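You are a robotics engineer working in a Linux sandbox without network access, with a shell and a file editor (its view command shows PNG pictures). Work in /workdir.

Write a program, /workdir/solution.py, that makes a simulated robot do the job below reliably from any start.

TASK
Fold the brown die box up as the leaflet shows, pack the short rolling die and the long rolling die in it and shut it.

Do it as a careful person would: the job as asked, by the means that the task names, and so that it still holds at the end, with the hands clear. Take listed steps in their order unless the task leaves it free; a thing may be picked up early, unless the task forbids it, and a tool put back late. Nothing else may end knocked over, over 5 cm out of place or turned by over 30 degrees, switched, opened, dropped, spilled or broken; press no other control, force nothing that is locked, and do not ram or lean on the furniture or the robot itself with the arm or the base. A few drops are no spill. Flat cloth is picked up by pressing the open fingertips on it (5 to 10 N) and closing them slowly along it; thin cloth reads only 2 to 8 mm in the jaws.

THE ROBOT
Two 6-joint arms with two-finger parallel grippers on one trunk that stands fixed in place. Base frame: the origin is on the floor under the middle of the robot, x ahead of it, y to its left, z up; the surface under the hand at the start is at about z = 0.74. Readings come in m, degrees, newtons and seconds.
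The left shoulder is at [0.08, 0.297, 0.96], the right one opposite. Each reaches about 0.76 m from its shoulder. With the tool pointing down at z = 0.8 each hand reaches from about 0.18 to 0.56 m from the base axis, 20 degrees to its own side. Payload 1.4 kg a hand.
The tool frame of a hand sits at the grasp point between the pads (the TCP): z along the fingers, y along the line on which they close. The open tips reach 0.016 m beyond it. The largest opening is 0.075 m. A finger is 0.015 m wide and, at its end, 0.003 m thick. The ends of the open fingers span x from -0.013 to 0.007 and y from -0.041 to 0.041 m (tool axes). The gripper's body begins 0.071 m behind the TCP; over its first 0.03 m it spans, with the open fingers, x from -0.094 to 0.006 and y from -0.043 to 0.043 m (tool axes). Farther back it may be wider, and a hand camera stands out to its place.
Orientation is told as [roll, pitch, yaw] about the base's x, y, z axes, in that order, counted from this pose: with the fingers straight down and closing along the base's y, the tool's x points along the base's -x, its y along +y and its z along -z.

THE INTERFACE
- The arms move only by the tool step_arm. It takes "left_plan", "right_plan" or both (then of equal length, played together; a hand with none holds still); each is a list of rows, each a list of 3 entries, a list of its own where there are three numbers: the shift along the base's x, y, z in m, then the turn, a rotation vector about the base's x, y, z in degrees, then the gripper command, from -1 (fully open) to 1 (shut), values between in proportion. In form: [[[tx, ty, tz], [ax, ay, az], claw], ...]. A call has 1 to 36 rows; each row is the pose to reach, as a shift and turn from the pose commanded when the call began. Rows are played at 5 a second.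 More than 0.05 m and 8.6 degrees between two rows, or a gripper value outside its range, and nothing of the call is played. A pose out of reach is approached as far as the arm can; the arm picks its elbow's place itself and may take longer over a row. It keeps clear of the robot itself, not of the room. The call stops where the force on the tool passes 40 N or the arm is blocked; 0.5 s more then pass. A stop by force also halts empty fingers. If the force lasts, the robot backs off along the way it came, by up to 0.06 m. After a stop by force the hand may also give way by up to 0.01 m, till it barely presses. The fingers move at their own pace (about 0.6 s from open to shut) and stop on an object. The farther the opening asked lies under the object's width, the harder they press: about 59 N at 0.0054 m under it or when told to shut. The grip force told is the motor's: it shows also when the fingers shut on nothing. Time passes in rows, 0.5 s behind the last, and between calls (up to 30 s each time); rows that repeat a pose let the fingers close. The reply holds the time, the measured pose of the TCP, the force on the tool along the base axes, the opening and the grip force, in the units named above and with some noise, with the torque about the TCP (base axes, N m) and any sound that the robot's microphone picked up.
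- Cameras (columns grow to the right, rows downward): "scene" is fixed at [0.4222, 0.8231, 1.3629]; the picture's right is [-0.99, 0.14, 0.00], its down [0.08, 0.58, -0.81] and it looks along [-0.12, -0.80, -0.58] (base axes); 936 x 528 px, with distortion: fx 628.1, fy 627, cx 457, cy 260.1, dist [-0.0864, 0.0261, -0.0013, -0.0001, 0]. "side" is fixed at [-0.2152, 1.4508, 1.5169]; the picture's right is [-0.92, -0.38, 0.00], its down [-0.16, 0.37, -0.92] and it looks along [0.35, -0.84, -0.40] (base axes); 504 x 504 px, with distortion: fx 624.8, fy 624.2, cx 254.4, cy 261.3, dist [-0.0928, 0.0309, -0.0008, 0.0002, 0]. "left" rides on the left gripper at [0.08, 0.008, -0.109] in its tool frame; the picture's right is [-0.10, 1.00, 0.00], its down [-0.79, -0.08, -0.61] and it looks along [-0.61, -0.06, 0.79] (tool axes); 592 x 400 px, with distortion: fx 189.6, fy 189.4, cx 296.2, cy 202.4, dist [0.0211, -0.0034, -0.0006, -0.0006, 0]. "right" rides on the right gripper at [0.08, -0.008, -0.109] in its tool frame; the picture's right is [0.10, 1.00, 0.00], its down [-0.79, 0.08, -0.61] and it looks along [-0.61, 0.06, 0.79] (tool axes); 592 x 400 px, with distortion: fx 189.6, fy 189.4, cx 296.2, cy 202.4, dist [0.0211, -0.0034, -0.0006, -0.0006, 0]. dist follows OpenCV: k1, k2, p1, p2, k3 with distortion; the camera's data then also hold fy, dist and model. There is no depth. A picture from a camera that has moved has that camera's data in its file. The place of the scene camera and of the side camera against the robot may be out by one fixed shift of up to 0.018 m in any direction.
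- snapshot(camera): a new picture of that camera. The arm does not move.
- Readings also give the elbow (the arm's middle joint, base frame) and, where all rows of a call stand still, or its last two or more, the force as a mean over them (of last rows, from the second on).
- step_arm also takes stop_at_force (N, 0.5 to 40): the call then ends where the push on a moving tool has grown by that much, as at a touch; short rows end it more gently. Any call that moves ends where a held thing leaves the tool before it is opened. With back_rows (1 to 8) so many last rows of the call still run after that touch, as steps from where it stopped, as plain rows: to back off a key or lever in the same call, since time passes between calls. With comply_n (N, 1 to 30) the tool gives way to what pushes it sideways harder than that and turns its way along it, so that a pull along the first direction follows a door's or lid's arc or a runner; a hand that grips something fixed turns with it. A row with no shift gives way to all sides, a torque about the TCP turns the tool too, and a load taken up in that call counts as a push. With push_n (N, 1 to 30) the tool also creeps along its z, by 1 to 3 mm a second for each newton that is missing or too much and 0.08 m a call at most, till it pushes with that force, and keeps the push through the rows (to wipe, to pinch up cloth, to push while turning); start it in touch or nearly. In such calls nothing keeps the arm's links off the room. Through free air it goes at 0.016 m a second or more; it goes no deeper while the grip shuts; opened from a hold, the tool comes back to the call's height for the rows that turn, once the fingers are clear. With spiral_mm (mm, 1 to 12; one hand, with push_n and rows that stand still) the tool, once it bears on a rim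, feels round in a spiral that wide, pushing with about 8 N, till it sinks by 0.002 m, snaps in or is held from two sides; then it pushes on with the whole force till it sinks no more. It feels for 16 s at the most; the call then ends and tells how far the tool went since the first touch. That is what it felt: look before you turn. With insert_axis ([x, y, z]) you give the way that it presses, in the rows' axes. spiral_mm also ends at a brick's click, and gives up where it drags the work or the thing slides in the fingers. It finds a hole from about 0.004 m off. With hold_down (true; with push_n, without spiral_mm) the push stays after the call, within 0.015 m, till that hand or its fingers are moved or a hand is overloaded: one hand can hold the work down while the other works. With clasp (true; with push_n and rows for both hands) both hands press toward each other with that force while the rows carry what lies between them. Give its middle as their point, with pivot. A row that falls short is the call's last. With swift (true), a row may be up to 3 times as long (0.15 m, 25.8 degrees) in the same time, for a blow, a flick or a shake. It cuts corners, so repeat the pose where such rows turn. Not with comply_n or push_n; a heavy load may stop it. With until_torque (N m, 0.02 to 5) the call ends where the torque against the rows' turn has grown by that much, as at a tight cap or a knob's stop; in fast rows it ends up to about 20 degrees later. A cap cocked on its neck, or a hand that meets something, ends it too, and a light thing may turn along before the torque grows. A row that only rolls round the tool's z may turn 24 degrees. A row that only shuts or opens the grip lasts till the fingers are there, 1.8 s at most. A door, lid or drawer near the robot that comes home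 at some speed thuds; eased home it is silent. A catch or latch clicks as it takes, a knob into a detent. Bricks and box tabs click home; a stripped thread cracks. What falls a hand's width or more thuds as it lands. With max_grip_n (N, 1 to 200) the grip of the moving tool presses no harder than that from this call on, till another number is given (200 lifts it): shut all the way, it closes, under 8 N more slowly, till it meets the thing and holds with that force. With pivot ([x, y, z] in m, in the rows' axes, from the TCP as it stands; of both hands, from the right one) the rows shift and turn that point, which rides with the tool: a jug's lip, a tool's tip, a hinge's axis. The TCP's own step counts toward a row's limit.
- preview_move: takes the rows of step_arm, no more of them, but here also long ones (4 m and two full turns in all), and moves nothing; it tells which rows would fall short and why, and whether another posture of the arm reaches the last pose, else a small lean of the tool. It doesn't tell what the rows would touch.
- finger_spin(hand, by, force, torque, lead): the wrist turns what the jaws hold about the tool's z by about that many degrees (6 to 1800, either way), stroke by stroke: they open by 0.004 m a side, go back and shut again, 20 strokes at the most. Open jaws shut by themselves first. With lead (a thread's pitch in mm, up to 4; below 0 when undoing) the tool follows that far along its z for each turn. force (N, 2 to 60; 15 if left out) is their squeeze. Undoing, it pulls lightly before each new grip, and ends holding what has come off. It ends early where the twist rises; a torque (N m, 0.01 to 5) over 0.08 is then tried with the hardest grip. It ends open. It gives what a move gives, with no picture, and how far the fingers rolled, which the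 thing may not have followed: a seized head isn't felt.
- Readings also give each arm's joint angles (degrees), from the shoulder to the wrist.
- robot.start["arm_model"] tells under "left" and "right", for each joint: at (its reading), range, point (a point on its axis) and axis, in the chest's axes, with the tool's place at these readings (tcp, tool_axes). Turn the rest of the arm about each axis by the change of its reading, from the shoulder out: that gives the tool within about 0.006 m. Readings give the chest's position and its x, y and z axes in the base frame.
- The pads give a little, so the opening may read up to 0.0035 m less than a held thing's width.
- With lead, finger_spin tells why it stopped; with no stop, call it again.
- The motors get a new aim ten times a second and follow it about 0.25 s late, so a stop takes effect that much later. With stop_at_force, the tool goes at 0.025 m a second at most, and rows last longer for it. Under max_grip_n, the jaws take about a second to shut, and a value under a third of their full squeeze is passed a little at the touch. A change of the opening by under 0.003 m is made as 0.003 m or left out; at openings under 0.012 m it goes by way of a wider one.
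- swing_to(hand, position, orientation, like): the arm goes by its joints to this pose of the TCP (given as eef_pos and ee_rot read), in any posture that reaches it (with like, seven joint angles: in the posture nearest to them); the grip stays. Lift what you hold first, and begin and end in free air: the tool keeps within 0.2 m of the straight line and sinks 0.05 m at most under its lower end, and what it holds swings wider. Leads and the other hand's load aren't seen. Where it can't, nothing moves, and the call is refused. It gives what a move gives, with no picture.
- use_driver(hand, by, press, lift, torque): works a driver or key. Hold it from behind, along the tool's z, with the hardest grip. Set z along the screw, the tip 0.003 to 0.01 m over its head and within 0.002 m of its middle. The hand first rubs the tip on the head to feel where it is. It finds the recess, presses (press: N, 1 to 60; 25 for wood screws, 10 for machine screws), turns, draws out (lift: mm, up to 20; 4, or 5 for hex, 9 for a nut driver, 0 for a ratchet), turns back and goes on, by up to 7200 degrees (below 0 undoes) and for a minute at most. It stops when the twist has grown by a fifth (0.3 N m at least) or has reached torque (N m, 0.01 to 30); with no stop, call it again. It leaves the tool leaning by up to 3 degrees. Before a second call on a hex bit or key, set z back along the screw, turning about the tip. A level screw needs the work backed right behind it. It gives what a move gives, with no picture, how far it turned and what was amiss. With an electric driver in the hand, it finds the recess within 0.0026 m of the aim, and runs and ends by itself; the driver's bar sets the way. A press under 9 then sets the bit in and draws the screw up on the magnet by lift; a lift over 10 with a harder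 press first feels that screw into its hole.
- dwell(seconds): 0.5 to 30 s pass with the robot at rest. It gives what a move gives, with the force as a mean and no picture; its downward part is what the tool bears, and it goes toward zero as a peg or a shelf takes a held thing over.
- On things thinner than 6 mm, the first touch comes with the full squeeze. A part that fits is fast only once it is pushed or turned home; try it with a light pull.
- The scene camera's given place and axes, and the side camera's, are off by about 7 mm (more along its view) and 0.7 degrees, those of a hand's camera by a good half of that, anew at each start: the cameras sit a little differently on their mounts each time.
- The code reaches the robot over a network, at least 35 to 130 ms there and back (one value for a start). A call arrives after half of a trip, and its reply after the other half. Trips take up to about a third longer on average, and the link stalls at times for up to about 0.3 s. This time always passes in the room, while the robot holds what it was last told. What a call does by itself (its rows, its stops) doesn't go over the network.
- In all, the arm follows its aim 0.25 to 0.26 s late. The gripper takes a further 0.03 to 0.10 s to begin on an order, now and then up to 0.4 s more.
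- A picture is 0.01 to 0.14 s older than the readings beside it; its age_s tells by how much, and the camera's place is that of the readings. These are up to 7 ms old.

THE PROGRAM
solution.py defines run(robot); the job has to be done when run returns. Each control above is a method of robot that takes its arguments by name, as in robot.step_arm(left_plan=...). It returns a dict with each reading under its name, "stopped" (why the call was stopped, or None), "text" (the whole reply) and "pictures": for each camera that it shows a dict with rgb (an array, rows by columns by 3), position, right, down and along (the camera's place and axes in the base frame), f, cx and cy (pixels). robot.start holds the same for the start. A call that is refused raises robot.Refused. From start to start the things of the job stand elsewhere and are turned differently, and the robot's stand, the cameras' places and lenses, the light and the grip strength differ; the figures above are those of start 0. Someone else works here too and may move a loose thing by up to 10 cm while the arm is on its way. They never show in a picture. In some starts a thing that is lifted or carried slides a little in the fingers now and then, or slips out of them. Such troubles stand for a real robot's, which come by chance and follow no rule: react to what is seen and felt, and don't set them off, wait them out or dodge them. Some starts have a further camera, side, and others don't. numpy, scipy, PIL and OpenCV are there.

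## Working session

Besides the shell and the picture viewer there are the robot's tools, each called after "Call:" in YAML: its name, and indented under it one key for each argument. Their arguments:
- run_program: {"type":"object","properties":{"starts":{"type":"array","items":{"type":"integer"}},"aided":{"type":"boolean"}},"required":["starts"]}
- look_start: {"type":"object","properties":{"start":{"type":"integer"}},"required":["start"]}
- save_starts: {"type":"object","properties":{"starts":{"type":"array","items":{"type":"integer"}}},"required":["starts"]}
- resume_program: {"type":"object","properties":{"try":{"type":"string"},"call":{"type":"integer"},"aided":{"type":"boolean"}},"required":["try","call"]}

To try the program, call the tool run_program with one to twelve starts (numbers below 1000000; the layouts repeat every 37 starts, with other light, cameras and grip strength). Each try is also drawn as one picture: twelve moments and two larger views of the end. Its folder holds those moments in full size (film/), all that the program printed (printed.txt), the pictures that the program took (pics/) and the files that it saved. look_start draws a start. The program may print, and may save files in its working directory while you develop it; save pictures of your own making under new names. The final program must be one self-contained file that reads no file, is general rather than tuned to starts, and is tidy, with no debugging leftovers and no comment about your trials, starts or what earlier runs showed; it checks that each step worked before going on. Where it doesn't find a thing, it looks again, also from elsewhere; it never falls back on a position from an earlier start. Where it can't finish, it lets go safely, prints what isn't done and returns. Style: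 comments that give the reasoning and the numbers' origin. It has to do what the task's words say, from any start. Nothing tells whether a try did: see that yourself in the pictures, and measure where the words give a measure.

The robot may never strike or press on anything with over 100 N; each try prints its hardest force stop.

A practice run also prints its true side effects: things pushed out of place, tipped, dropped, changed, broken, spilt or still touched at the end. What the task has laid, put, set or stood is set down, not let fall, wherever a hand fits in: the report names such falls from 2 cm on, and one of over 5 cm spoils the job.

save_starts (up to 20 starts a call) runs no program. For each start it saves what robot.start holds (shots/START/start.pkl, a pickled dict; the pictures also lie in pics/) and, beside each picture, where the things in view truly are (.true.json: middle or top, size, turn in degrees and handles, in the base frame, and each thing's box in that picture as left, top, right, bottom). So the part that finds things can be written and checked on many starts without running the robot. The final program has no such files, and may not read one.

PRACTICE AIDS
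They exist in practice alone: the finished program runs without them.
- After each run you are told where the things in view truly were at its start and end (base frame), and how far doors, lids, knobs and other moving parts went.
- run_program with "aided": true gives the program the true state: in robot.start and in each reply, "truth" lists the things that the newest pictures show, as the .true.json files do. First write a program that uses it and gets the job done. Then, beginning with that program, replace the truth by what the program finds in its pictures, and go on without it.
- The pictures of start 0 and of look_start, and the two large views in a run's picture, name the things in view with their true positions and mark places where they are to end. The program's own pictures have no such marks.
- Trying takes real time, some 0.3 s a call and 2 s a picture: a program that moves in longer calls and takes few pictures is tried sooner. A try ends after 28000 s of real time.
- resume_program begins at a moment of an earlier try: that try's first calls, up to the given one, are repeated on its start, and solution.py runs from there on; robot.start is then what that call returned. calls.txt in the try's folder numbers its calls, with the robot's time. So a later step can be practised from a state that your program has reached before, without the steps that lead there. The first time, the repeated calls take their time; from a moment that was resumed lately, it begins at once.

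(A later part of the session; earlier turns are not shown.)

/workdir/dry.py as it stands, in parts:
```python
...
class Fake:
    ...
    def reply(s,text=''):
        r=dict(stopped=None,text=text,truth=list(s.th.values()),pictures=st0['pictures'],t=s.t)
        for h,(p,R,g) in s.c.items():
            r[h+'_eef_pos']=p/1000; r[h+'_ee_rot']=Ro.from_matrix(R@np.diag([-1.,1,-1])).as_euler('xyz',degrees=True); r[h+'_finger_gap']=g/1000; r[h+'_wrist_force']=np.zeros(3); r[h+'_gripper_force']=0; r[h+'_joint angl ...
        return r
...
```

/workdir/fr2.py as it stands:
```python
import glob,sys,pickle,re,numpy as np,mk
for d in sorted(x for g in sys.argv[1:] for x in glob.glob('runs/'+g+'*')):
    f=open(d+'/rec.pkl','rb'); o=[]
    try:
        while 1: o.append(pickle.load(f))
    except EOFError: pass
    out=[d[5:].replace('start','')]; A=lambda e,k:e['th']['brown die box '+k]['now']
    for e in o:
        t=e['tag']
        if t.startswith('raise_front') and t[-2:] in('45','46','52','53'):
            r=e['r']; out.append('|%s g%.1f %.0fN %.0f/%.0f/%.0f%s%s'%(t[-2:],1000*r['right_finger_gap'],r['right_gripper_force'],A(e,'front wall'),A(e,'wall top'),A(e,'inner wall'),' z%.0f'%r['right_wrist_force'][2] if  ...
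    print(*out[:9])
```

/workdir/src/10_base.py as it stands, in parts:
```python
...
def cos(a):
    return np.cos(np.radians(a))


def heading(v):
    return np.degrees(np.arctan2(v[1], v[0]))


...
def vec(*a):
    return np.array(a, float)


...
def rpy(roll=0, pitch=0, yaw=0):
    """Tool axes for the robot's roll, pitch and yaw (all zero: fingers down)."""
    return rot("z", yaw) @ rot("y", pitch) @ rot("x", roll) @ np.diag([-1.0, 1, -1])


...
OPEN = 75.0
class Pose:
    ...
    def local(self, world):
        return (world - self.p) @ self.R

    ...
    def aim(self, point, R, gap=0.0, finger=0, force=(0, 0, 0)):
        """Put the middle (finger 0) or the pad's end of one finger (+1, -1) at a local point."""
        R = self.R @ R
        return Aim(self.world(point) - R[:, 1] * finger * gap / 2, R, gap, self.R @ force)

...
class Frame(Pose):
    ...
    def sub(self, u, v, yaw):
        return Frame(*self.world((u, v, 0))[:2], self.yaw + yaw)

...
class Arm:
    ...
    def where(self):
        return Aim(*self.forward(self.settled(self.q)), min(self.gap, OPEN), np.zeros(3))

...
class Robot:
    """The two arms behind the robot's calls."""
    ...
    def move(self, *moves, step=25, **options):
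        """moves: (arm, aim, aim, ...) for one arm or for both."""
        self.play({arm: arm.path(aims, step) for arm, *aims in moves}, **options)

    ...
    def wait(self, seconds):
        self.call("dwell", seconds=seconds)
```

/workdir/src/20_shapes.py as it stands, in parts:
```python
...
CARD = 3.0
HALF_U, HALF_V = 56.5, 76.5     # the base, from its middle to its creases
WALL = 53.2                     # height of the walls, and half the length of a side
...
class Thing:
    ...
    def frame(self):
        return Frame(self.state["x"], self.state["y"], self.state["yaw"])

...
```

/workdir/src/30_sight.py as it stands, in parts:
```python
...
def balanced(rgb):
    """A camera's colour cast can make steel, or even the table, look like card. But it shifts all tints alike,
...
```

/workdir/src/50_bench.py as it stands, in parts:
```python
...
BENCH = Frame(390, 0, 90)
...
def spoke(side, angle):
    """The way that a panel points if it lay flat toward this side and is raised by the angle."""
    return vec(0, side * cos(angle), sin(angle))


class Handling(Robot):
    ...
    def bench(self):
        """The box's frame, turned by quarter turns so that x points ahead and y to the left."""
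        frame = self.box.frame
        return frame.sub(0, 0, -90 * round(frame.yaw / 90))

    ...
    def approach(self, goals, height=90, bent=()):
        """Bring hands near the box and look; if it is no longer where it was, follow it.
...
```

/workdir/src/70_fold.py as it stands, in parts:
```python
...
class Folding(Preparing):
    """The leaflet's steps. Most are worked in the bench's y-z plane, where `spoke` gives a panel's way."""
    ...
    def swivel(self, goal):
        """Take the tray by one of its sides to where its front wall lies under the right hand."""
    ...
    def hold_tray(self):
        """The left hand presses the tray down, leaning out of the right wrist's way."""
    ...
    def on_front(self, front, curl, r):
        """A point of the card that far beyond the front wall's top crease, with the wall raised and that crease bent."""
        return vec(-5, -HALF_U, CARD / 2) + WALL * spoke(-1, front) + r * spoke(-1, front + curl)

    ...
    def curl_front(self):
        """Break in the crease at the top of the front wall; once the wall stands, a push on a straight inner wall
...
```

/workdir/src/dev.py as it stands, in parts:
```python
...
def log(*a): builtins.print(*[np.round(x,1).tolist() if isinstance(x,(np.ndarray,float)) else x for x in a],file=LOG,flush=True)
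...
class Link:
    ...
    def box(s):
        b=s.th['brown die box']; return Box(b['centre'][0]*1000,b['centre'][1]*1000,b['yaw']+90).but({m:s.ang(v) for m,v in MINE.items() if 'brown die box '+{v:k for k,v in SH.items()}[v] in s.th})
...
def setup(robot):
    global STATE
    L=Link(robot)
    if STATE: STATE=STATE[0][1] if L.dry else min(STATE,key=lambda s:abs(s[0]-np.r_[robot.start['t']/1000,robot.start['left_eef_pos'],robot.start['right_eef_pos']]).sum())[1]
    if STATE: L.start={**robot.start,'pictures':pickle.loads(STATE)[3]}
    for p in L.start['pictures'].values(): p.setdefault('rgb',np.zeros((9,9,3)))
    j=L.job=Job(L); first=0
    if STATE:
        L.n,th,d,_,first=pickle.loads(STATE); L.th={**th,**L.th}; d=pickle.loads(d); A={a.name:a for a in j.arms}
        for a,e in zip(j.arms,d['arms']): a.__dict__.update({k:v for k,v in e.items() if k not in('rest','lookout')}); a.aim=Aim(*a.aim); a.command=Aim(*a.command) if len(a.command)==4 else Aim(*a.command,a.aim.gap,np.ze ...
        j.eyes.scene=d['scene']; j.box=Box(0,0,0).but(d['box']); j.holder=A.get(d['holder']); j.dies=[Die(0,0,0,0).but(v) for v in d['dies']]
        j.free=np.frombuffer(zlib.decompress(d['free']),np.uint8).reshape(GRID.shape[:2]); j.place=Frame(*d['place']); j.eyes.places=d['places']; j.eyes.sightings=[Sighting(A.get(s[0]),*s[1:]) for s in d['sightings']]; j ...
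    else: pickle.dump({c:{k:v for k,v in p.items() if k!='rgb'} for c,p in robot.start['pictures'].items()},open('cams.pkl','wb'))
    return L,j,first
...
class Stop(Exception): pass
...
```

View /workdir/v/a.png

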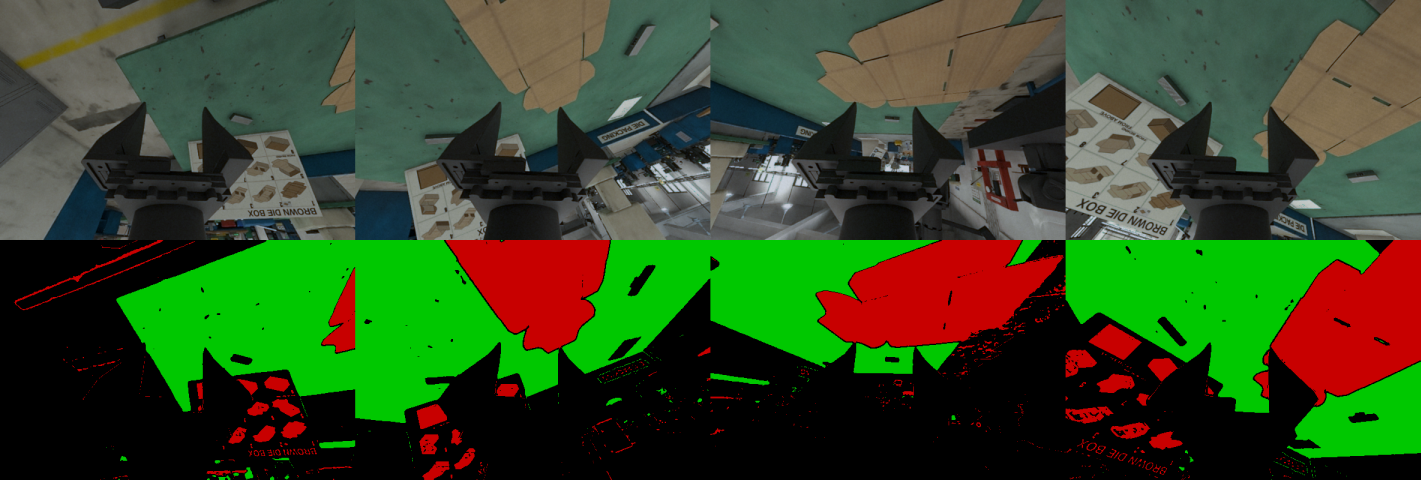

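```bash
cd /workdir
cat > e5.py <<'E'
_send0=Robot.send
def raise_front(self):
    arm, foot, outer_pad = self.right, self.on_front(0, 0, -WALL), self.outer_pad
    def on_inner(curl, r):
        return self.on_front(89, min(0.85 * curl, 90), 6.8) + r * spoke(-1, 89 + curl) + CARD / 2 * spoke(-1, curl)
    self.swivel(BENCH)
    self.approach(lambda: [(arm, outer_pad(foot + vec(0, -110, 110), 20, OPEN))], height=110, bent=[("front", "top")])
    self.hold_tray()
    self.curl_front()
    self.move((arm, outer_pad(foot + 75 * spoke(-1, 38), 20, 50), outer_pad(foot + 75 * spoke(-1, 14), 40, 45),
               *[outer_pad(foot + 44 * spoke(-1, a) + 2 * spoke(-1, a - 90), np.interp(a, [60, 87], [40, 56]),
                           np.interp(a, [20, 50], [40, 73]), np.interp(a, [20, 45], [0, 4]) * spoke(-1, a + 90))
                 for a in np.linspace(16, 87, 12)]), step=6)
    def roll(curl):
        point = on_inner(curl, np.interp(curl, [45, 100], [32, 39]))
        width = point[1] + HALF_U + 2
        tilt = max(0, heading((width, point[2] - 38)))
        force = 0, np.interp(curl, [60, 100], [2.5, 1.5]), -np.interp(curl, [55, 70, 90, 120, 140], [0, 5, 8, 8, 5])
        return self.bench.aim(point, rpy(tilt), width / cos(tilt), 1, force)
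    def pinch(height, gap, lift=0.0, push=0.0):
        return outer_pad(foot + vec(0, -2, height), 0, gap, (0, push, lift))
    def tips():
        w=arm.where(); B=self.link.box().frame.sub(0,0,-90)
        log('      tips',*[B.local(w.p+w.R[:,1]*f*w.gap/2)[1:].round().astype(int).tolist() for f in(-1,1)],'g%.1f %.0fN'%(arm.gap,arm.grip),np.round(self.reply['right_wrist_force']).astype(int).tolist())
    C=np.linspace(42, 140, 18)
    for k in range(0,18,2):
        self.move((arm, *[roll(curl) for curl in C[k:k+2]]), step=5); log('      curl',C[k+1]); tips()
    if (arm.where().p-arm.aim.p)[2]>15: raise Stop()
    self.move((arm, pinch(14.5, 34, -4, 1.5), pinch(8.5, 24, -6), pinch(3.5, 22, -9), pinch(5.5, 22),
               pinch(6.5, 14, 1), pinch(6.5, 0, 1), pinch(6.5, 0, 1)), step=4); tips()
    self.wait(1)
    self.move((arm, pinch(6.5, 15), pinch(6.5, 15)), max_grip_n=8)
    self.move((arm, pinch(30, 16)), step=6)
    def test(name,*moves):
        for gap,n,g in moves:
            self.move((arm,*[pinch(30,gap)]*n),max_grip_n=g); log('   TEST',name,gap,n,g,'-> g%.1f %.0fN'%(arm.gap,arm.grip))
        self.move((arm, pinch(30, 16), pinch(30, 16)), max_grip_n=8)
    test('a',(0,4,14),(0,4,14))
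    test('b',(0,4,7),(0,4,7),(0,4,14),(0,4,20))
    test('c',(9,4,200),(9,4,200))
    test('d',(8,4,200),(8,4,200))
    test('e',(7,4,200))
    test('f',(0,4,10))
    test('g',(0,6,7.9),(0,4,16))
    test('h',(8,4,200))
    raise Stop()
Folding.raise_front=raise_front
E
sed -i 's/np.zeros((9,9,3))/np.zeros((9,9,3),np.uint8)/' src/dev.py lk.py; python3 mk.py 055_start54 9 055_start57 9 e5.py
```

```text
/workdir/runs/055_start54 call 180 release:4 step_arm
/workdir/runs/055_start57 call 170 release:4 step_arm
```

Call:
resume_program:
  try: "055_start54"
  call: 180
  aided: true

```text
start 54: the program ran to its end; ended at 573 s after 90 calls; force stops 1, the hardest at 40 N; side effects: die box is still touched; die box front is still touched; picture: runs/057_start54/film.png
truly, at the start (base frame, m): brown die box middle [0.417, 0.073, 0.741], turned -89.0 degrees; short rolling die middle [0.523, 0.26, 0.748], turned -131.0 degrees; brown die box inside top [0.419, 0.073, 0.743], turned -89.0 degrees; long rolling die middle [0.256, -0.208, 0.748], turned 5.0 degrees; brown die box right front ear middle [0.336, -0.031, 0.741], turned to -0.0 degrees (shut 90.0, open 0.0); brown die box right side middle [0.419, -0.03, 0.741], turned to -0.0 degrees (shut 90.0, open 0.0); brown die box inner wall middle [0.274, 0.071, 0.741], turned to -0.0 degrees (shut 90.0, open 0.0); brown die box wall top middle [0.304, 0.071, 0.741], turned to -0.0 degrees (shut 90.0, open 0.0); brown die box front wall middle [0.334, 0.072, 0.741], turned to -0.0 degrees (shut 90.0, open 0.0); brown die box right back ear middle [0.501, -0.029, 0.741], turned to 0.0 degrees (shut 90.0, open 0.0); brown die box left front ear middle [0.333, 0.175, 0.741], turned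 to -0.0 degrees (shut 90.0, open 0.0); brown die box back wall middle [0.5, 0.074, 0.741], turned to -0.0 degrees (shut 90.0, open 0.0); brown die box left side middle [0.415, 0.176, 0.741], turned to -0.0 degrees (shut 90.0, open 0.0); brown die box right lid wing middle [0.582, -0.015, 0.741], turned to 0.0 degrees (shut 90.0, open 0.0); leaflet middle [0.632, -0.266, 0.873], turned -95.0 degrees
truly, at the end (base frame, m): brown die box middle [0.395, -0.015, 0.741], turned 0.0 degrees; short rolling die middle [0.337, 0.433, 0.748], turned -180.0 degrees; brown die box inside top [0.395, -0.013, 0.743], turned 0.0 degrees; long rolling die middle [0.348, -0.42, 0.748], turned 0.0 degrees; brown die box wall top middle [0.395, -0.068, 0.795], turned to 80.7 degrees (shut 90.0, open 0.0); brown die box inner wall middle [0.395, -0.064, 0.769], turned to 98.5 degrees (shut 90.0, open 0.0); brown die box front wall middle [0.395, -0.071, 0.768], turned to 90.1 degrees (shut 90.0, open 0.0); brown die box left front ear middle [0.347, -0.068, 0.769], turned to 89.7 degrees (shut 90.0, open 0.0); brown die box back wall middle [0.395, 0.069, 0.742], turned to 0.4 degrees (shut 90.0, open 0.0); brown die box right front ear middle [0.443, -0.068, 0.769], turned to 89.7 degrees (shut 90.0, open 0.0); brown die box left back ear middle [0.317, 0.068, 0.768], turned to -0.7 degrees (shut 90.0, open 0.0); brown die box left side middle [0.318, -0.015, 0.768], turned to 88.9 degrees (shut 90.0, open 0.0); brown die box right side middle [0.472, -0.014, 0.768], turned to 88.9 degrees (shut 90.0, open 0.0); brown die box right back ear middle [0.472, 0.068, 0.768], turned to -0.9 degrees (shut 90.0, open 0.0); brown die box lid middle [0.394, 0.147, 0.742], turned to -0.4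 degrees (shut 90.0, open 0.0); brown die box left lid wing middle [0.304, 0.149, 0.742], turned to 0.2 degrees (shut 90.0, open 0.0)
truly, parts that move: brown die box right front ear turns from 90 (shut) to 0 (open) degrees: -0 at the start, -10.3 to 156.5 on the way, 89.7 at the end; brown die box right side turns from 90 (shut) to 0 (open) degrees: -0 at the start, -0 to 139.6 on the way, 88.9 at the end; brown die box inner wall turns from 90 (shut) to 0 (open) degrees: -0 at the start, -7.6 to 111.4 on the way, 98.5 at the end; brown die box wall top turns from 90 (shut) to 0 (open) degrees: -0 at the start, -0 to 103.1 on the way, 80.7 at the end; brown die box front wall turns from 90 (shut) to 0 (open) degrees: -0 at the start, -0.1 to 91.6 on the way, 90.1 at the end; brown die box right back ear turns from 90 (shut) to 0 (open) degrees: 0 at the start, -10.3 to 0.1 on the way, -0.9 at the end; brown die box left front ear turns from 90 (shut) to 0 (open) degrees: -0 at the start, -9.9 to 153.2 on the way, 89.7 at the end; brown die box back wall turns from 90 (shut) to 0 (open) degrees: -0 at the start, -0.4 to 0.6 on the way, 0.4 at the end
Could not raise and lock the front wall: stopped in row 16 (right hand): the force on the tool passed its limit at 40 N (the readings are from after the stop); the commanded pose is now the measured one.
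```

Call:
resume_program:
  try: "055_start57"
  call: 170
  aided: true

```text
start 57: the program ran to its end; ended at 463 s after 35 calls; force stops 0; side effects: die box is still touched; die box inner is still touched; picture: runs/058_start57/film.png
truly, at the start (base frame, m): brown die box middle [0.469, -0.079, 0.741], turned -109.0 degrees; short rolling die middle [0.556, 0.139, 0.748], turned 37.0 degrees; brown die box inside top [0.47, -0.08, 0.743], turned -109.0 degrees; long rolling die middle [0.566, -0.327, 0.748], turned -11.0 degrees
truly, at the end (base frame, m): brown die box middle [0.39, -0.007, 0.741], turned 0.0 degrees; short rolling die middle [0.34, 0.437, 0.748], turned 0.0 degrees; brown die box inside top [0.39, -0.006, 0.743], turned 0.0 degrees; long rolling die middle [0.566, -0.327, 0.748], turned -11.0 degrees; brown die box wall top middle [0.39, -0.06, 0.797], turned to 52.9 degrees (shut 90.0, open 0.0); brown die box inner wall middle [0.39, -0.033, 0.79], turned to 53.9 degrees (shut 90.0, open 0.0); brown die box front wall middle [0.39, -0.063, 0.768], turned to 90.9 degrees (shut 90.0, open 0.0); brown die box back wall middle [0.391, 0.076, 0.741], turned to 0.2 degrees (shut 90.0, open 0.0); brown die box left front ear middle [0.34, -0.054, 0.77], turned to 103.1 degrees (shut 90.0, open 0.0); brown die box right front ear middle [0.439, -0.054, 0.77], turned to 102.6 degrees (shut 90.0, open 0.0); brown die box left back ear middle [0.312, 0.076, 0.768], turned to -0.9 degrees (shut 90.0, open 0.0); brown die box left side middle [0.312, -0.007, 0.768], turned to 86.8 degrees (shut 90.0, open 0.0); brown die box right back ear middle [0.469, 0.075, 0.768], turned to -1.0 degrees (shut 90.0, open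 0.0); brown die box right side middle [0.468, -0.008, 0.768], turned to 86.6 degrees (shut 90.0, open 0.0); brown die box lid middle [0.391, 0.154, 0.742], turned to -0.1 degrees (shut 90.0, open 0.0); brown die box left lid wing middle [0.3, 0.157, 0.742], turned to 0.1 degrees (shut 90.0, open 0.0)
truly, parts that move: brown die box right front ear turns from 90 (shut) to 0 (open) degrees: -0 at the start, -9.9 to 155.1 on the way, 102.6 at the end; brown die box right side turns from 90 (shut) to 0 (open) degrees: -0 at the start, -0 to 139.4 on the way, 86.6 at the end; brown die box right back ear turns from 90 (shut) to 0 (open) degrees: 0 at the start, -9.8 to 0.4 on the way, -1 at the end; brown die box front wall turns from 90 (shut) to 0 (open) degrees: -0 at the start, -0 to 92 on the way, 90.9 at the end; brown die box wall top turns from 90 (shut) to 0 (open) degrees: -0 at the start, -0 to 100.2 on the way, 52.9 at the end; brown die box inner wall turns from 90 (shut) to 0 (open) degrees: -0 at the start, -6.9 to 54 on the way, 53.9 at the end; brown die box right lid wing turns from 90 (shut) to 0 (open) degrees: 0 at the start, 0 to 0.1 on the way, 0 at the end; brown die box left front ear turns from 90 (shut) to 0 (open) degrees: -0 at the start, -10.4 to 154.5 on the way, 103.1 at the end
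```

```bash
cd /workdir && for r in 057_start54 058_start57; do echo == $r; sed -n '/curled/,$p' runs/$r/log.txt | grep -v -E '^[0-9]+ (free|rise|rest|travel|regain):|^[0-9]+ test:[0-9]+ *(r[-0-9,]+ )?(g[0-9.]+ )?$' | cut -c1-120 | awk '/curl [0-9]/{c=$2;next} /tips/{print "   ",c,$0;next} 1' | head -62; done
```

```text
== 057_start54
   curled =92 Lb=-1 Rb=-1 F=31 T=60 I=0 B=0 Lid=0 Lw=0 Rw=0 
234 raise_front:8 Lf=98 Rf=97 F=90 T=54
235 raise_front:25 r-2,-3,-4 
    47.8       tips [-55, 34] [-26, 79] g54.0 1N [-3, -4, -5]
236 raise_front:25 Ls=82 Lf=100 Rf=101 F=92 T=56 I=7
    59.3       tips [-55, 37] [-19, 78] g53.6 0N [-1, -3, -2]
237 raise_front:25 r0,-4,-3 T=54 I=26
    70.8       tips [-55, 35] [-16, 68] g50.8 1N [-2, -5, 3]
238 raise_front:25 r1,-7,-1 Rf=99 I=39
    82.4       tips [-59, 37] [-15, 63] g50.8 0N [0, -6, 8]
239 raise_front:25 r1,-10,4 g50.8 Ls=84 Rs=84 Lf=98 T=52 I=46
    93.9       tips [-63, 43] [-15, 60] g50.8 0N [-4, -8, 11]
240 raise_front:25 r-7,-4,-19 Ls=89 Rs=89 Lf=89 Rf=89 F=87 T=87 I=48
    105.4       tips [-55, 20] [-10, 27] g46.1 1N [-4, -3, 3]
241 raise_front:25 r-7,-5,-19 T=89 I=52
    116.9       tips [-56, 20] [-14, 20] g42.5 2N [-6, -7, 0]
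242 raise_front:25 r-6,-4,-16 T=95
    128.5       tips [-55, 17] [-17, 16] g38.5 2N [2, 0, 3]
243 raise_front:25 r-5,-5,-13 F=89 I=56
    140.0       tips [-57, 14] [-22, 13] g34.2 3N [0, 0, 3]
244 raise_front:27 r-4,0,1 g8.6 T=69 I=111
    140.0       tips [-56, 9] [-48, 9] g8.6 40N [5, 6, -1]
245 raise_front:29 
246 raise_front:30 r-3,-4,1 I=107
247 raise_front:31 r-3,-5,-3 g14.4 
248 test:2 g9.4 I=110
   TEST a 0 4 14 -> g9.4 10N
   TEST a 0 4 14 -> g9.4 10N
251 test:2 r1,0,-4 g9.0 T=74 I=106
   TEST b 0 4 7 -> g9.0 24N
   TEST b 0 4 7 -> g9.0 24N
   TEST b 0 4 14 -> g9.0 24N
   TEST b 0 4 20 -> g9.0 24N
255 test:3 r0,-4,0 T=78 I=101
256 test:2 r0,-4,0  heard: click, click
   TEST c 9 4 200 -> g8.6 60N
   TEST c 9 4 200 -> g8.6 60N
   TEST d 8 4 200 -> g9.4 12N
   TEST d 8 4 200 -> g9.4 11N
261 test:3 r1,-4,0 T=80
   TEST e 7 4 200 -> g9.0 36N
   TEST f 0 4 10 -> g9.0 25N
265 test:3 r1,-4,0 I=99
   TEST g 0 6 7.9 -> g9.0 24N
   TEST g 0 4 16 -> g9.0 25N
   TEST h 8 4 200 -> g9.0 34N
== 058_start57
   curled =91 Lb=-1 Rb=-1 F=34 T=58 I=0 B=0 Lid=0 Lw=0 Rw=0 
196 raise_front:8 Lf=102 Rf=101 F=92 T=53
197 raise_front:25 r-2,-4,-5 Rf=104
    47.8       tips [-56, 33] [-27, 78] g53.4 1N [-4, -4, -2]
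198 raise_front:25 r-1,-4,-4 Ls=81 Lf=105 T=61 I=2
    59.3       tips [-56, 34] [-21, 73] g53.4 0N [4, -3, -3]
199 raise_front:25 r0,-5,-3 Ls=83 T=63 I=10
    70.8       tips [-58, 35] [-17, 69] g53.1 0N [1, -4, 1]
200 raise_front:25 r0,-7,1 Rs=84 Rf=106 T=67 I=15
    82.4       tips [-59, 40] [-15, 65] g50.2 0N [-3, -6, 9]
201 raise_front:25 r0,-10,5 T=62 I=27
    93.9       tips [-62, 44] [-15, 61] g50.2 0N [0, -6, 12]
202 raise_front:25 r0,-9,13 Ls=85 I=29
    105.4       tips [-61, 51] [-15, 59] g46.7 0N [-4, -9, 14]
203 raise_front:25 r0,-7,18 Rs=86 I=34
    116.9       tips [-59, 57] [-16, 57] g43.2 0N [-1, -6, 14]
204 raise_front:25 r0,-4,23 Rf=104 T=59 I=41
    128.5       tips [-55, 55] [-16, 55] g39.4 0N [0, -4, 16]
205 raise_front:25 r0,-3,26 g36.2 Ls=87 Lf=103 T=53 I=54
    140.0       tips [-55, 52] [-19, 52] g36.2 8N [-4, -3, 18]
```

```bash
cd /workdir && ls && wc -l src/*.py && cat src/70_fold.py
```

```text
bal.py
cam.py
clr.py
cls.py
dry.py
e.py
e5.py
ed.py
fit0.py
fr.py
fr2.py
geo.py
last.sh
leaf.json
leaf.py
leaf2.py
leaflets.json
lib.py
lib0.py
lib1.py
lk.py
mk.py
mont.py
mos.py
old
p1.py
p2.py
p3.py
pics
plan.py
rd.py
runs
shots
side.py
sm.py
solution.py
src
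start0
steel.pkl
steel.py
steel2.py
steel3.py
t.py
t1.py
t2.py
tips.py
top.py
v
vis.py
vw.py
x.py
x1.py
   30 src/00_head.py
  396 src/10_base.py
  101 src/20_shapes.py
  258 src/30_sight.py
   77 src/40_eyes.py
  200 src/50_bench.py
  233 src/60_prepare.py
  319 src/70_fold.py
  150 src/80_job.py
  136 src/dev.py
 1900 total
# ------------------------------------------------------------------- folding

# A crease springs back to about 0.6 of the angle that it is held at, and takes some 2.5 s to set. So a panel
# that is to stand at 90 degrees is folded to about 150 and held there. A wall's crease resists with 0.2 N m.

class Folding(Preparing):
    """The leaflet's steps. Most are worked in the bench's y-z plane, where `spoke` gives a panel's way."""

    def prise(self, arm, hold, name, foot, length, end):
        """Get a flat panel off the table from this arm's side while the other hand presses at `hold()`. Its crease
        lies `foot` from the middle of the base; it is lifted to the angle `end` and comes to rest at some 20 degrees."""
        k, holder, r = arm.side, self.other(arm), length - 1

        def edge(angle, r, inward=0.0, lift=0.0, gap=32):
            """The outer finger's pad against the cut edge."""
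            return self.bench.aim(vec(0, k * foot, 0) + r * spoke(k, angle), rpy(-12 * k), gap, k,
                                  lift * spoke(k, angle + 90) - inward * spoke(k, angle))

        self.approach(lambda: [(holder, up(hold(), 80)), (arm, up(edge(0, r + 40, gap=OPEN), 80))], bent=[name])
        self.press(holder, hold())
        held = holder.aim
        # The holding hand takes up what friction on the table may not.
        braced = held._replace(force=held.force + self.bench.R @ vec(0, 4.5 * k, 0))
        for _ in range(4):
            if self.angle(name) > 12:
                return
            # No finger gets under card that lies flat. But a pad that is pressed against the edge with 10 N lifts
            # it by friction. The tip first feels for the table, so that it meets the edge at its full height.
            # If the edge slips off, it stays raised a little, and that gives the next go a better hold.
            self.move((arm, up(edge(0, r + 13), 20)))
            self.move((arm, edge(0, r + 12), edge(0, r + 12, 1, -4), edge(0, r, 3.5, -3), edge(0, r, 10, -2)),
                      (holder, braced), step=4)
            self.move((arm, *[edge(a, r, np.interp(a, [25, 52], [10, 5.3]), min(4, 0.21 * a))
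                              for a in np.linspace(0, end, 14)[1:]]), step=8)
            self.wait(4)
            self.move((arm, edge(34, r, 2), up(edge(0, r + 13), 30), up(edge(0, r + 17, gap=0), 33)),
                      (holder, held), step=6)
            self.note({name: 22})
            self.look(arm, bent=[name])
        expect(self.angle(name) > 12, "the card does not come off the table")

    def fold_side(self, arm):
        """A side stops at 142 degrees, where its ears meet the front and back walls, and springs back to 83."""
        k, name = arm.side, SIDES[int(arm.side * cos(self.box.state["yaw"]) < 0)]

        def behind(angle, share=0.0, r=43):
            """Shut fingertips on the outer face, with a share of the 3.5 N that bend the crease from there."""
            point = vec(0, k * (HALF_V + 4 * sin(angle)), CARD / 2 - 2 * cos(angle)) + r * spoke(k, angle)
            return self.bench.aim(point, rpy(-k * np.interp(angle, [30, 90], [40, 25])),
                                  force=3.5 * share * spoke(k, angle + 90))

        self.prise(arm, lambda: self.pressing(0, -30 * k, rpy(25 * k)), name, HALF_V, WALL, 45)
        low = min(self.angle(name) / 3, 8)
        self.move((arm, up(behind(low, r=68), 25)))
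        self.move((arm, behind(low, r=66), behind(low + 1), *[behind(a, (a - 8) / 32) for a in range(16, 41, 8)],
                   *[behind(a, 1) for a in range(46, 149, 6)]), step=6)
        self.wait(8)
        self.move((arm, *[behind(a, np.interp(a, [89, 148], [0, 0.85])) for a in np.linspace(143, 67, 8)],
                   up(behind(59, r=63), 40)), step=8)
        self.note({name: 83})
        self.release()
        self.look(*self.arms, bent=[name])
        expect(self.angle(name) > 72, "it springs back to %.0f degrees" % self.angle(name))

    def swivel(self, goal):
        """Take the tray by one of its sides to where its front wall lies under the right hand."""
        for _ in range(3):
            swing = wrap(goal.yaw - self.box.state["yaw"])
            if apart(self.box.frame, goal) < 20 and abs(swing) < 8:
                return
            arm = self.right if abs(self.box.state["yaw"] % 360 - 180) > 80 else self.left
            self.release()
            self.withdraw(self.other(arm))
            self.clamp_side(arm)
            self.carry(goal)
            self.release()
            self.look(arm)
        raise Trouble("the tray does not get to its stand")

    def hold_tray(self):
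        """The left hand presses the tray down, leaning out of the right wrist's way."""
        def hold(y):
            return self.pressing(-5, y, rpy(-30, -8, 20), 18)

        if self.holder is None:
            self.approach(lambda: [(self.left, up(hold(60), 110))])
            self.move((self.left, up(hold(35), 70)))
            self.press(self.left, hold(35))

    def fold_ear(self, arm, far):
        """The right hand folds the front ears, the left one the back ears; far is 1 for the far one, else -1.
        One finger sweeps the ear round its upright crease. It starts low, with its tip leading, or it would tip
        the side over and jam the ear on the wall below. Toward the end the other finger backs the side."""
        k, side = arm.side, "right" if far > 0 else "left"
        name = side + (" front ear" if arm is self.right else " back ear")

        def view():
            return [(arm, self.bench.aim((0, 90 * k, 120), rpy(0, -30, -90 * k), OPEN))]

        def at(angle, push=0.0, above=0):
            along, outward = vec(-far * sin(angle), k * cos(angle), 0), vec(far * cos(angle), k * sin(angle), 0)
            r, height, tilt = (np.interp(angle, [40, 70], ends) for ends in ((42, 36), (18, 28), (9, 0)))
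            point = r * along + 1.5 * outward + vec(far * np.interp(angle, [70, 110], [6, 0]), 5.4 * k, height + above)
            return foot.aim(point, rot("y", far * tilt) @ rpy(0, -40, -90 * k),
                            np.interp(angle, [40, 70, 95, 125], [0, 50, 50, 1.5 - far * point[0]]), -k * far,
                            -push * outward * vec(np.interp(angle, [95, 125], [1, 0]), 1, 0))

        if arm is self.right:
            self.swivel(STANDS[name])
            self.withdraw(*[arm] * (self.holder is None))
            self.hold_tray()
        else:
            self.clamp_front()
            self.carry(STANDS[name])
        self.approach(view, bent=[name])
        if self.angle(name) > 72:
            return
        foot = self.bench.at((far * HALF_V, k * WALL, CARD / 2), rot("y", far * (90 - self.angle(side + " side"))))
        self.travel((arm, at(-25, above=60)), height=75)
        self.move((arm, at(-25), *[at(a, np.interp(a, [0, 20, 90], [0, 3, 2])) for a in np.linspace(-15, 152, 24)]), step=6)
        self.wait(6)
        self.move((arm, *[at(a) for a in np.linspace(142, 70, 8)], *[up(drawn(at(70), 8), h) for h in (0, 45)]), step=8)
        self.note({name: 86})
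        self.approach(view, bent=[name])
        expect(self.angle(name) > 72, "the %s stands at only %.0f degrees" % (name, self.angle(name)))

    def prise_front(self):
        """The left hand holds the front wall down from between the ears, so that it is the inner wall that rises."""
        self.swivel(BENCH)
        self.withdraw(self.right)
        self.release()
        self.prise(self.right, lambda: self.pressing(0, -HALF_U - 18, rpy(0, -43, -90), 15), "top", HALF_U + WALL, 56, 52)
        self.release()

    def on_front(self, front, curl, r):
        """A point of the card that far beyond the front wall's top crease, with the wall raised and that crease bent."""
        return vec(-5, -HALF_U, CARD / 2) + WALL * spoke(-1, front) + r * spoke(-1, front + curl)

    def outer_pad(self, point, tilt, gap, force=(0, 0, 0)):
        return self.bench.aim(point, rpy(tilt), gap, -1, force)

    def curl_front(self):
        """Break in the crease at the top of the front wall; once the wall stands, a push on a straight inner wall
        would only bend both over. The next crease, 7 mm further on, may be the weaker one, so the fingers splint it:
        their tips reach 4 mm across it."""
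        arm, seen = self.right, (self.angle("front"), self.angle("top"))

        def point(front, curl, r):
            """The hand comes from the robot's side, where nothing stands."""
            return self.on_front(front, curl, r) - vec(0.5 * r, 0, 0)

        def below(front, curl, r):
            """The open fingers astride the card, the outer one 10 mm from it."""
            return self.outer_pad(point(front, curl, r) + 10 * spoke(-1, front + curl - 90),
                                  90 - max(front + curl, 36), np.interp(r, [0, 40], [20, 45]))

        def at(front, curl, r=2.5, lift=0.0, gap=0):
            """A lift comes with a push toward the wall's foot, so that the tray does not tip."""
            return self.bench.aim(point(front, curl, r), rpy(90 - front - curl), gap,
                                  force=lift * spoke(-1, front + 90) - max(lift, 0) / 2 * spoke(-1, front))

        def lift(curls, r):
            """Held at 53 degrees, the wall comes to rest at 30, well off the table."""
            self.move((arm, *[at(a, curl, r, 4) for a, curl in zip(np.linspace(8, 53, 7), np.linspace(*curls, 7))]), step=6)
            self.wait(5)
            self.check_grip(arm)
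            self.move((arm, at(42, curls[1], r, 1), at(31, curls[1], r), at(31, curls[1], r, gap=24)), step=8)

        # The pads would stick if they had to slide in under the card, so it is first lifted by its end.
        self.move((arm, below(*seen, 75)))
        self.clamp(arm, below(*seen, 40), at(seen[0] + 4, max(seen[1], 32 - seen[0]), 33, 1, 8), step=6)
        lift((30, 7), 33)
        self.move((arm, at(31, 7, 6, gap=24)), step=6)
        self.strive((arm, at(31, 7, gap=24), -self.bench.R @ spoke(-1, 38), -4, 4))
        self.clamp(arm, arm.aim)
        self.move((arm, *[at(np.interp(a, [30, 90], [31, 0]), a, lift=np.interp(a, [30, 90], [0, -6]))
                          for a in np.linspace(20, 116, 15)]), step=6)
        self.wait(7)
        self.move((arm, at(0, 95, lift=-2), at(0, 70)), step=6)
        lift((68, 60), 2.5)
        self.move((arm, below(31, 64, 25)), step=8)

    def raise_front(self):
        """Raise the front wall against the ears, roll the inner wall over them and pinch its tabs into their slots."""
        arm, foot, outer_pad = self.right, self.on_front(0, 0, -WALL), self.outer_pad

        def on_inner(curl, r):
            """A point on the inner wall's outer face, with the two creases above it bent by so much together.
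            The first of them takes most of that."""
            return self.on_front(89, min(0.85 * curl, 90), 6.8) + r * spoke(-1, 89 + curl) + CARD / 2 * spoke(-1, curl)

        def locked():
            """Each of the two tabs clicks as it goes home, and nothing else does."""
            if self.heard.count("click") < 2:
                return False
            self.note({"front": 90, "top": 84, "inner": 96, "left front ear": 90, "right front ear": 90,
                       "left side": 89, "right side": 89})
            return True

        if locked():
            return
        self.swivel(BENCH)
        self.approach(lambda: [(arm, outer_pad(foot + vec(0, -110, 110), 20, OPEN))], height=110, bent=[("front", "top")])
        self.hold_tray()
        if self.angle("front") < 20 or self.angle("top") < 45:
            self.curl_front()
        self.move((arm, outer_pad(foot + 75 * spoke(-1, 38), 20, 50), outer_pad(foot + 75 * spoke(-1, 14), 40, 45),
                   *[outer_pad(foot + 44 * spoke(-1, a) + 2 * spoke(-1, a - 90), np.interp(a, [60, 87], [40, 56]),
                               np.interp(a, [20, 50], [40, 73]), np.interp(a, [20, 45], [0, 4]) * spoke(-1, a + 90))
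                     for a in np.linspace(16, 87, 12)]), step=6)

        def roll(curl):
            """The inner finger comes over the inner wall's edge and draws it down; the outer one stays on the
            front wall, no higher than 38 mm."""
            point = on_inner(curl, np.interp(curl, [45, 100], [32, 39]))
            width = point[1] + HALF_U + 2
            tilt = max(0, heading((width, point[2] - 38)))
            force = 0, np.interp(curl, [60, 100], [2.5, 1.5]), -np.interp(curl, [55, 70, 90, 120, 140], [0, 5, 8, 8, 5])
            return self.bench.aim(point, rpy(tilt), width / cos(tilt), 1, force)

        def pinch(height, gap, lift=0.0, push=0.0):
            return outer_pad(foot + vec(0, -2, height), 0, gap, (0, push, lift))

        self.move((arm, *[roll(curl) for curl in np.linspace(42, 140, 18)]), step=5)
        # The tabs find their slots when the wall is pinched near its foot and not pressed down.
        self.move((arm, pinch(14.5, 34, -4, 1.5), pinch(8.5, 24, -6), pinch(3.5, 22, -9), pinch(5.5, 22),
                   pinch(6.5, 14, 1), pinch(6.5, 0, 1), pinch(6.5, 0, 1)), step=4)
        self.wait(1)
        self.move((arm, pinch(6.5, 15), pinch(6.5, 15)), max_grip_n=8)
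        for grip in 14, 20, 26:
            if locked():
                break
            # Under a light grip the pads slide down the wall, and the inner one drags the tabs home.
            self.move((arm, pinch(30, 16)), step=6)
            self.move((arm, *[pinch(30, 0)] * 4), max_grip_n=grip)
            self.move((arm, pinch(30, 0, -14), pinch(6.5, 0, -21)), step=3)
            self.move((arm, pinch(6.5, 0), pinch(6.5, 15), pinch(6.5, 15)), step=6, max_grip_n=8)
        self.move((arm, pinch(6.5, 30), pinch(78, 30)), step=8, max_grip_n=200)
        expect(locked(), "the tabs have not clicked home")

    def behind_back(self, angle, r, push=0.0, tilt=56):
        """Shut fingertips on the outside of the back wall, or of what hangs on it."""
        point = vec(-5, HALF_U, CARD / 2) + r * spoke(1, angle) + 3 * spoke(1, angle - 90)
        return self.bench.aim(point, rpy(-tilt), force=push * spoke(1, angle + 90))

    def raise_back(self):
        """The back wall stands up against its ears, and springs half way back. Only a push near its foot
        bends its own crease rather than the lid's."""
        arm, at = self.left, self.behind_back
        self.clamp_front()
        self.carry(STANDS["back"])
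        self.approach(lambda: [(arm, up(at(3, 235), 60))], height=self.overhead(), bent=[("back", "lid")])
        # The right hand tips the box, so that a finger gets under.
        level = self.right.aim
        self.move((self.right, swung(level, self.bench.world((0, -58, 0)), 7 * self.bench.R[:, 0])), (arm, at(3, 225)), step=6)
        if self.angle("back") + self.angle("lid") + self.angle("flap") < 35:
            # The fingertips lift the flap over the gripper's body and go down again to the wall, whichever of the
            # two creases has given.
            self.move((arm, at(3, 178), at(14, 175, 1), at(30, 175, 1, 62), at(45, 160, 1.3, 72), at(61, 118, 1.7, 72),
                       at(52, 89, 1, 70), at(36, 68, 0, 63), at(24, 50)), step=12)
        else:
            self.move((arm, at(8, 110), at(12, 62), at(24, 50)), step=10)
        self.move((arm, at(35, 47, 3), at(45, 45, 4), *[at(a, 45, 5) for a in (55, 65, 75, 82, 88)]),
                  (self.right, level, level._replace(force=level.force + 3 * self.bench.R[:, 1])), step=6)
        self.wait(7)
        self.move((arm, at(75, 45, 3), at(55, 45), at(30, 60), at(20, 120), at(25, 230)), (self.right, level), step=14)
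        self.note({"back": 45, "lid": 25})
        self.approach(lambda: [(arm, arm.lookout)], bent=[("back", "lid")])
        expect(self.angle("back") > 32, "the back wall stands at only %.0f degrees" % self.angle("back"))

    def fold_wing(self, side):
        """The left hand clamps the wing from the flap's end and rolls it over."""
        arm, k, name = self.left, SIDE[side], side + " wing"

        def at(angle, gap=0, out=0, low=0.0, w=0):
            """`low` straightens the lid, so that the wrist can roll far enough."""
            box = self.box.but({name: angle, "back": np.interp(low, [0, 1], [self.angle("back"), 42]),
                                "lid": np.interp(low, [0, 1], [self.angle("lid"), 6])})
            return drawn(box.grip(name, (174, 97 * k, w), 180 + 20 * k, k, gap), out)

        self.clamp_front()
        self.carry(STANDS[name])
        self.approach(lambda: [(arm, at(32, 55, 55, w=-10))], height=200, bent=[("back", "lid"), name])
        start = max(32, self.angle(name))
        self.move((arm, at(start, 55, 55, w=-10), at(start, 55, w=-10)), step=12)
        self.clamp(arm, at(start))
        # At 154 degrees the finger is wedged between wing and lid. A wing has to end at 87 or more to get
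        # past the box's side, so it is given the time to set fully.
        self.move((arm, *[at(a, low=(a - start) / 50) for a in np.linspace(start + 8, 154, 11)]), step=10)
        self.wait(13)
        self.check_grip(arm)
        self.move((arm, *[at(a, low=1) for a in np.linspace(144, 92, 5)], at(92, 30, low=1), at(92, 30, 70, 1)), step=10)
        self.note({name: 90, "back": 40, "lid": 12})
        self.look(arm, bent=[("back", "lid"), name])
        expect(self.angle(name) > 78, "the %s stands at only %.0f degrees" % (name, self.angle(name)))

    def fold_flap(self):
        """The left hand clamps the flap by its end. To roll it over, the wrist needs the lid brought low."""
        arm = self.left

        def at(back, lid, flap, gap=0, out=0):
            return self.box.but({"back": back, "lid": lid, "flap": flap}).grip("flap", (232 + out, 0, 0), 180, -1, gap)

        def angles():
            return self.angle("back"), self.angle("lid"), self.angle("flap")

        self.clamp_front()
        self.carry(STANDS["flap"])
        self.approach(lambda: [(arm, at(*angles(), OPEN, 60))], height=220, bent=[("back", "lid"), "flap"])
        back, lid, flap = angles()
        self.clamp(arm, at(back, lid, flap, 40, 60), at(back, lid, flap, 40))
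        self.move((arm, *[at(np.interp(t, [0, 0.77], [back, 2]), np.interp(t, [0, 0.77], [lid, 12]),
                             flap + t * (110 - flap)) for t in np.linspace(0.1, 1, 10)]), step=10)
        self.wait(5)
        self.check_grip(arm)
        self.move((arm, at(16, 16, 64), at(16, 16, 64, 30), at(16, 16, 64, 30, 50)), step=10)
        self.note({"back": 16, "lid": 16, "flap": 64})
        self.look(arm, bent=[("back", "lid"), "flap"])
        expect(self.angle("flap") > 48, "the flap stands at only %.0f degrees" % self.angle("flap"))
```

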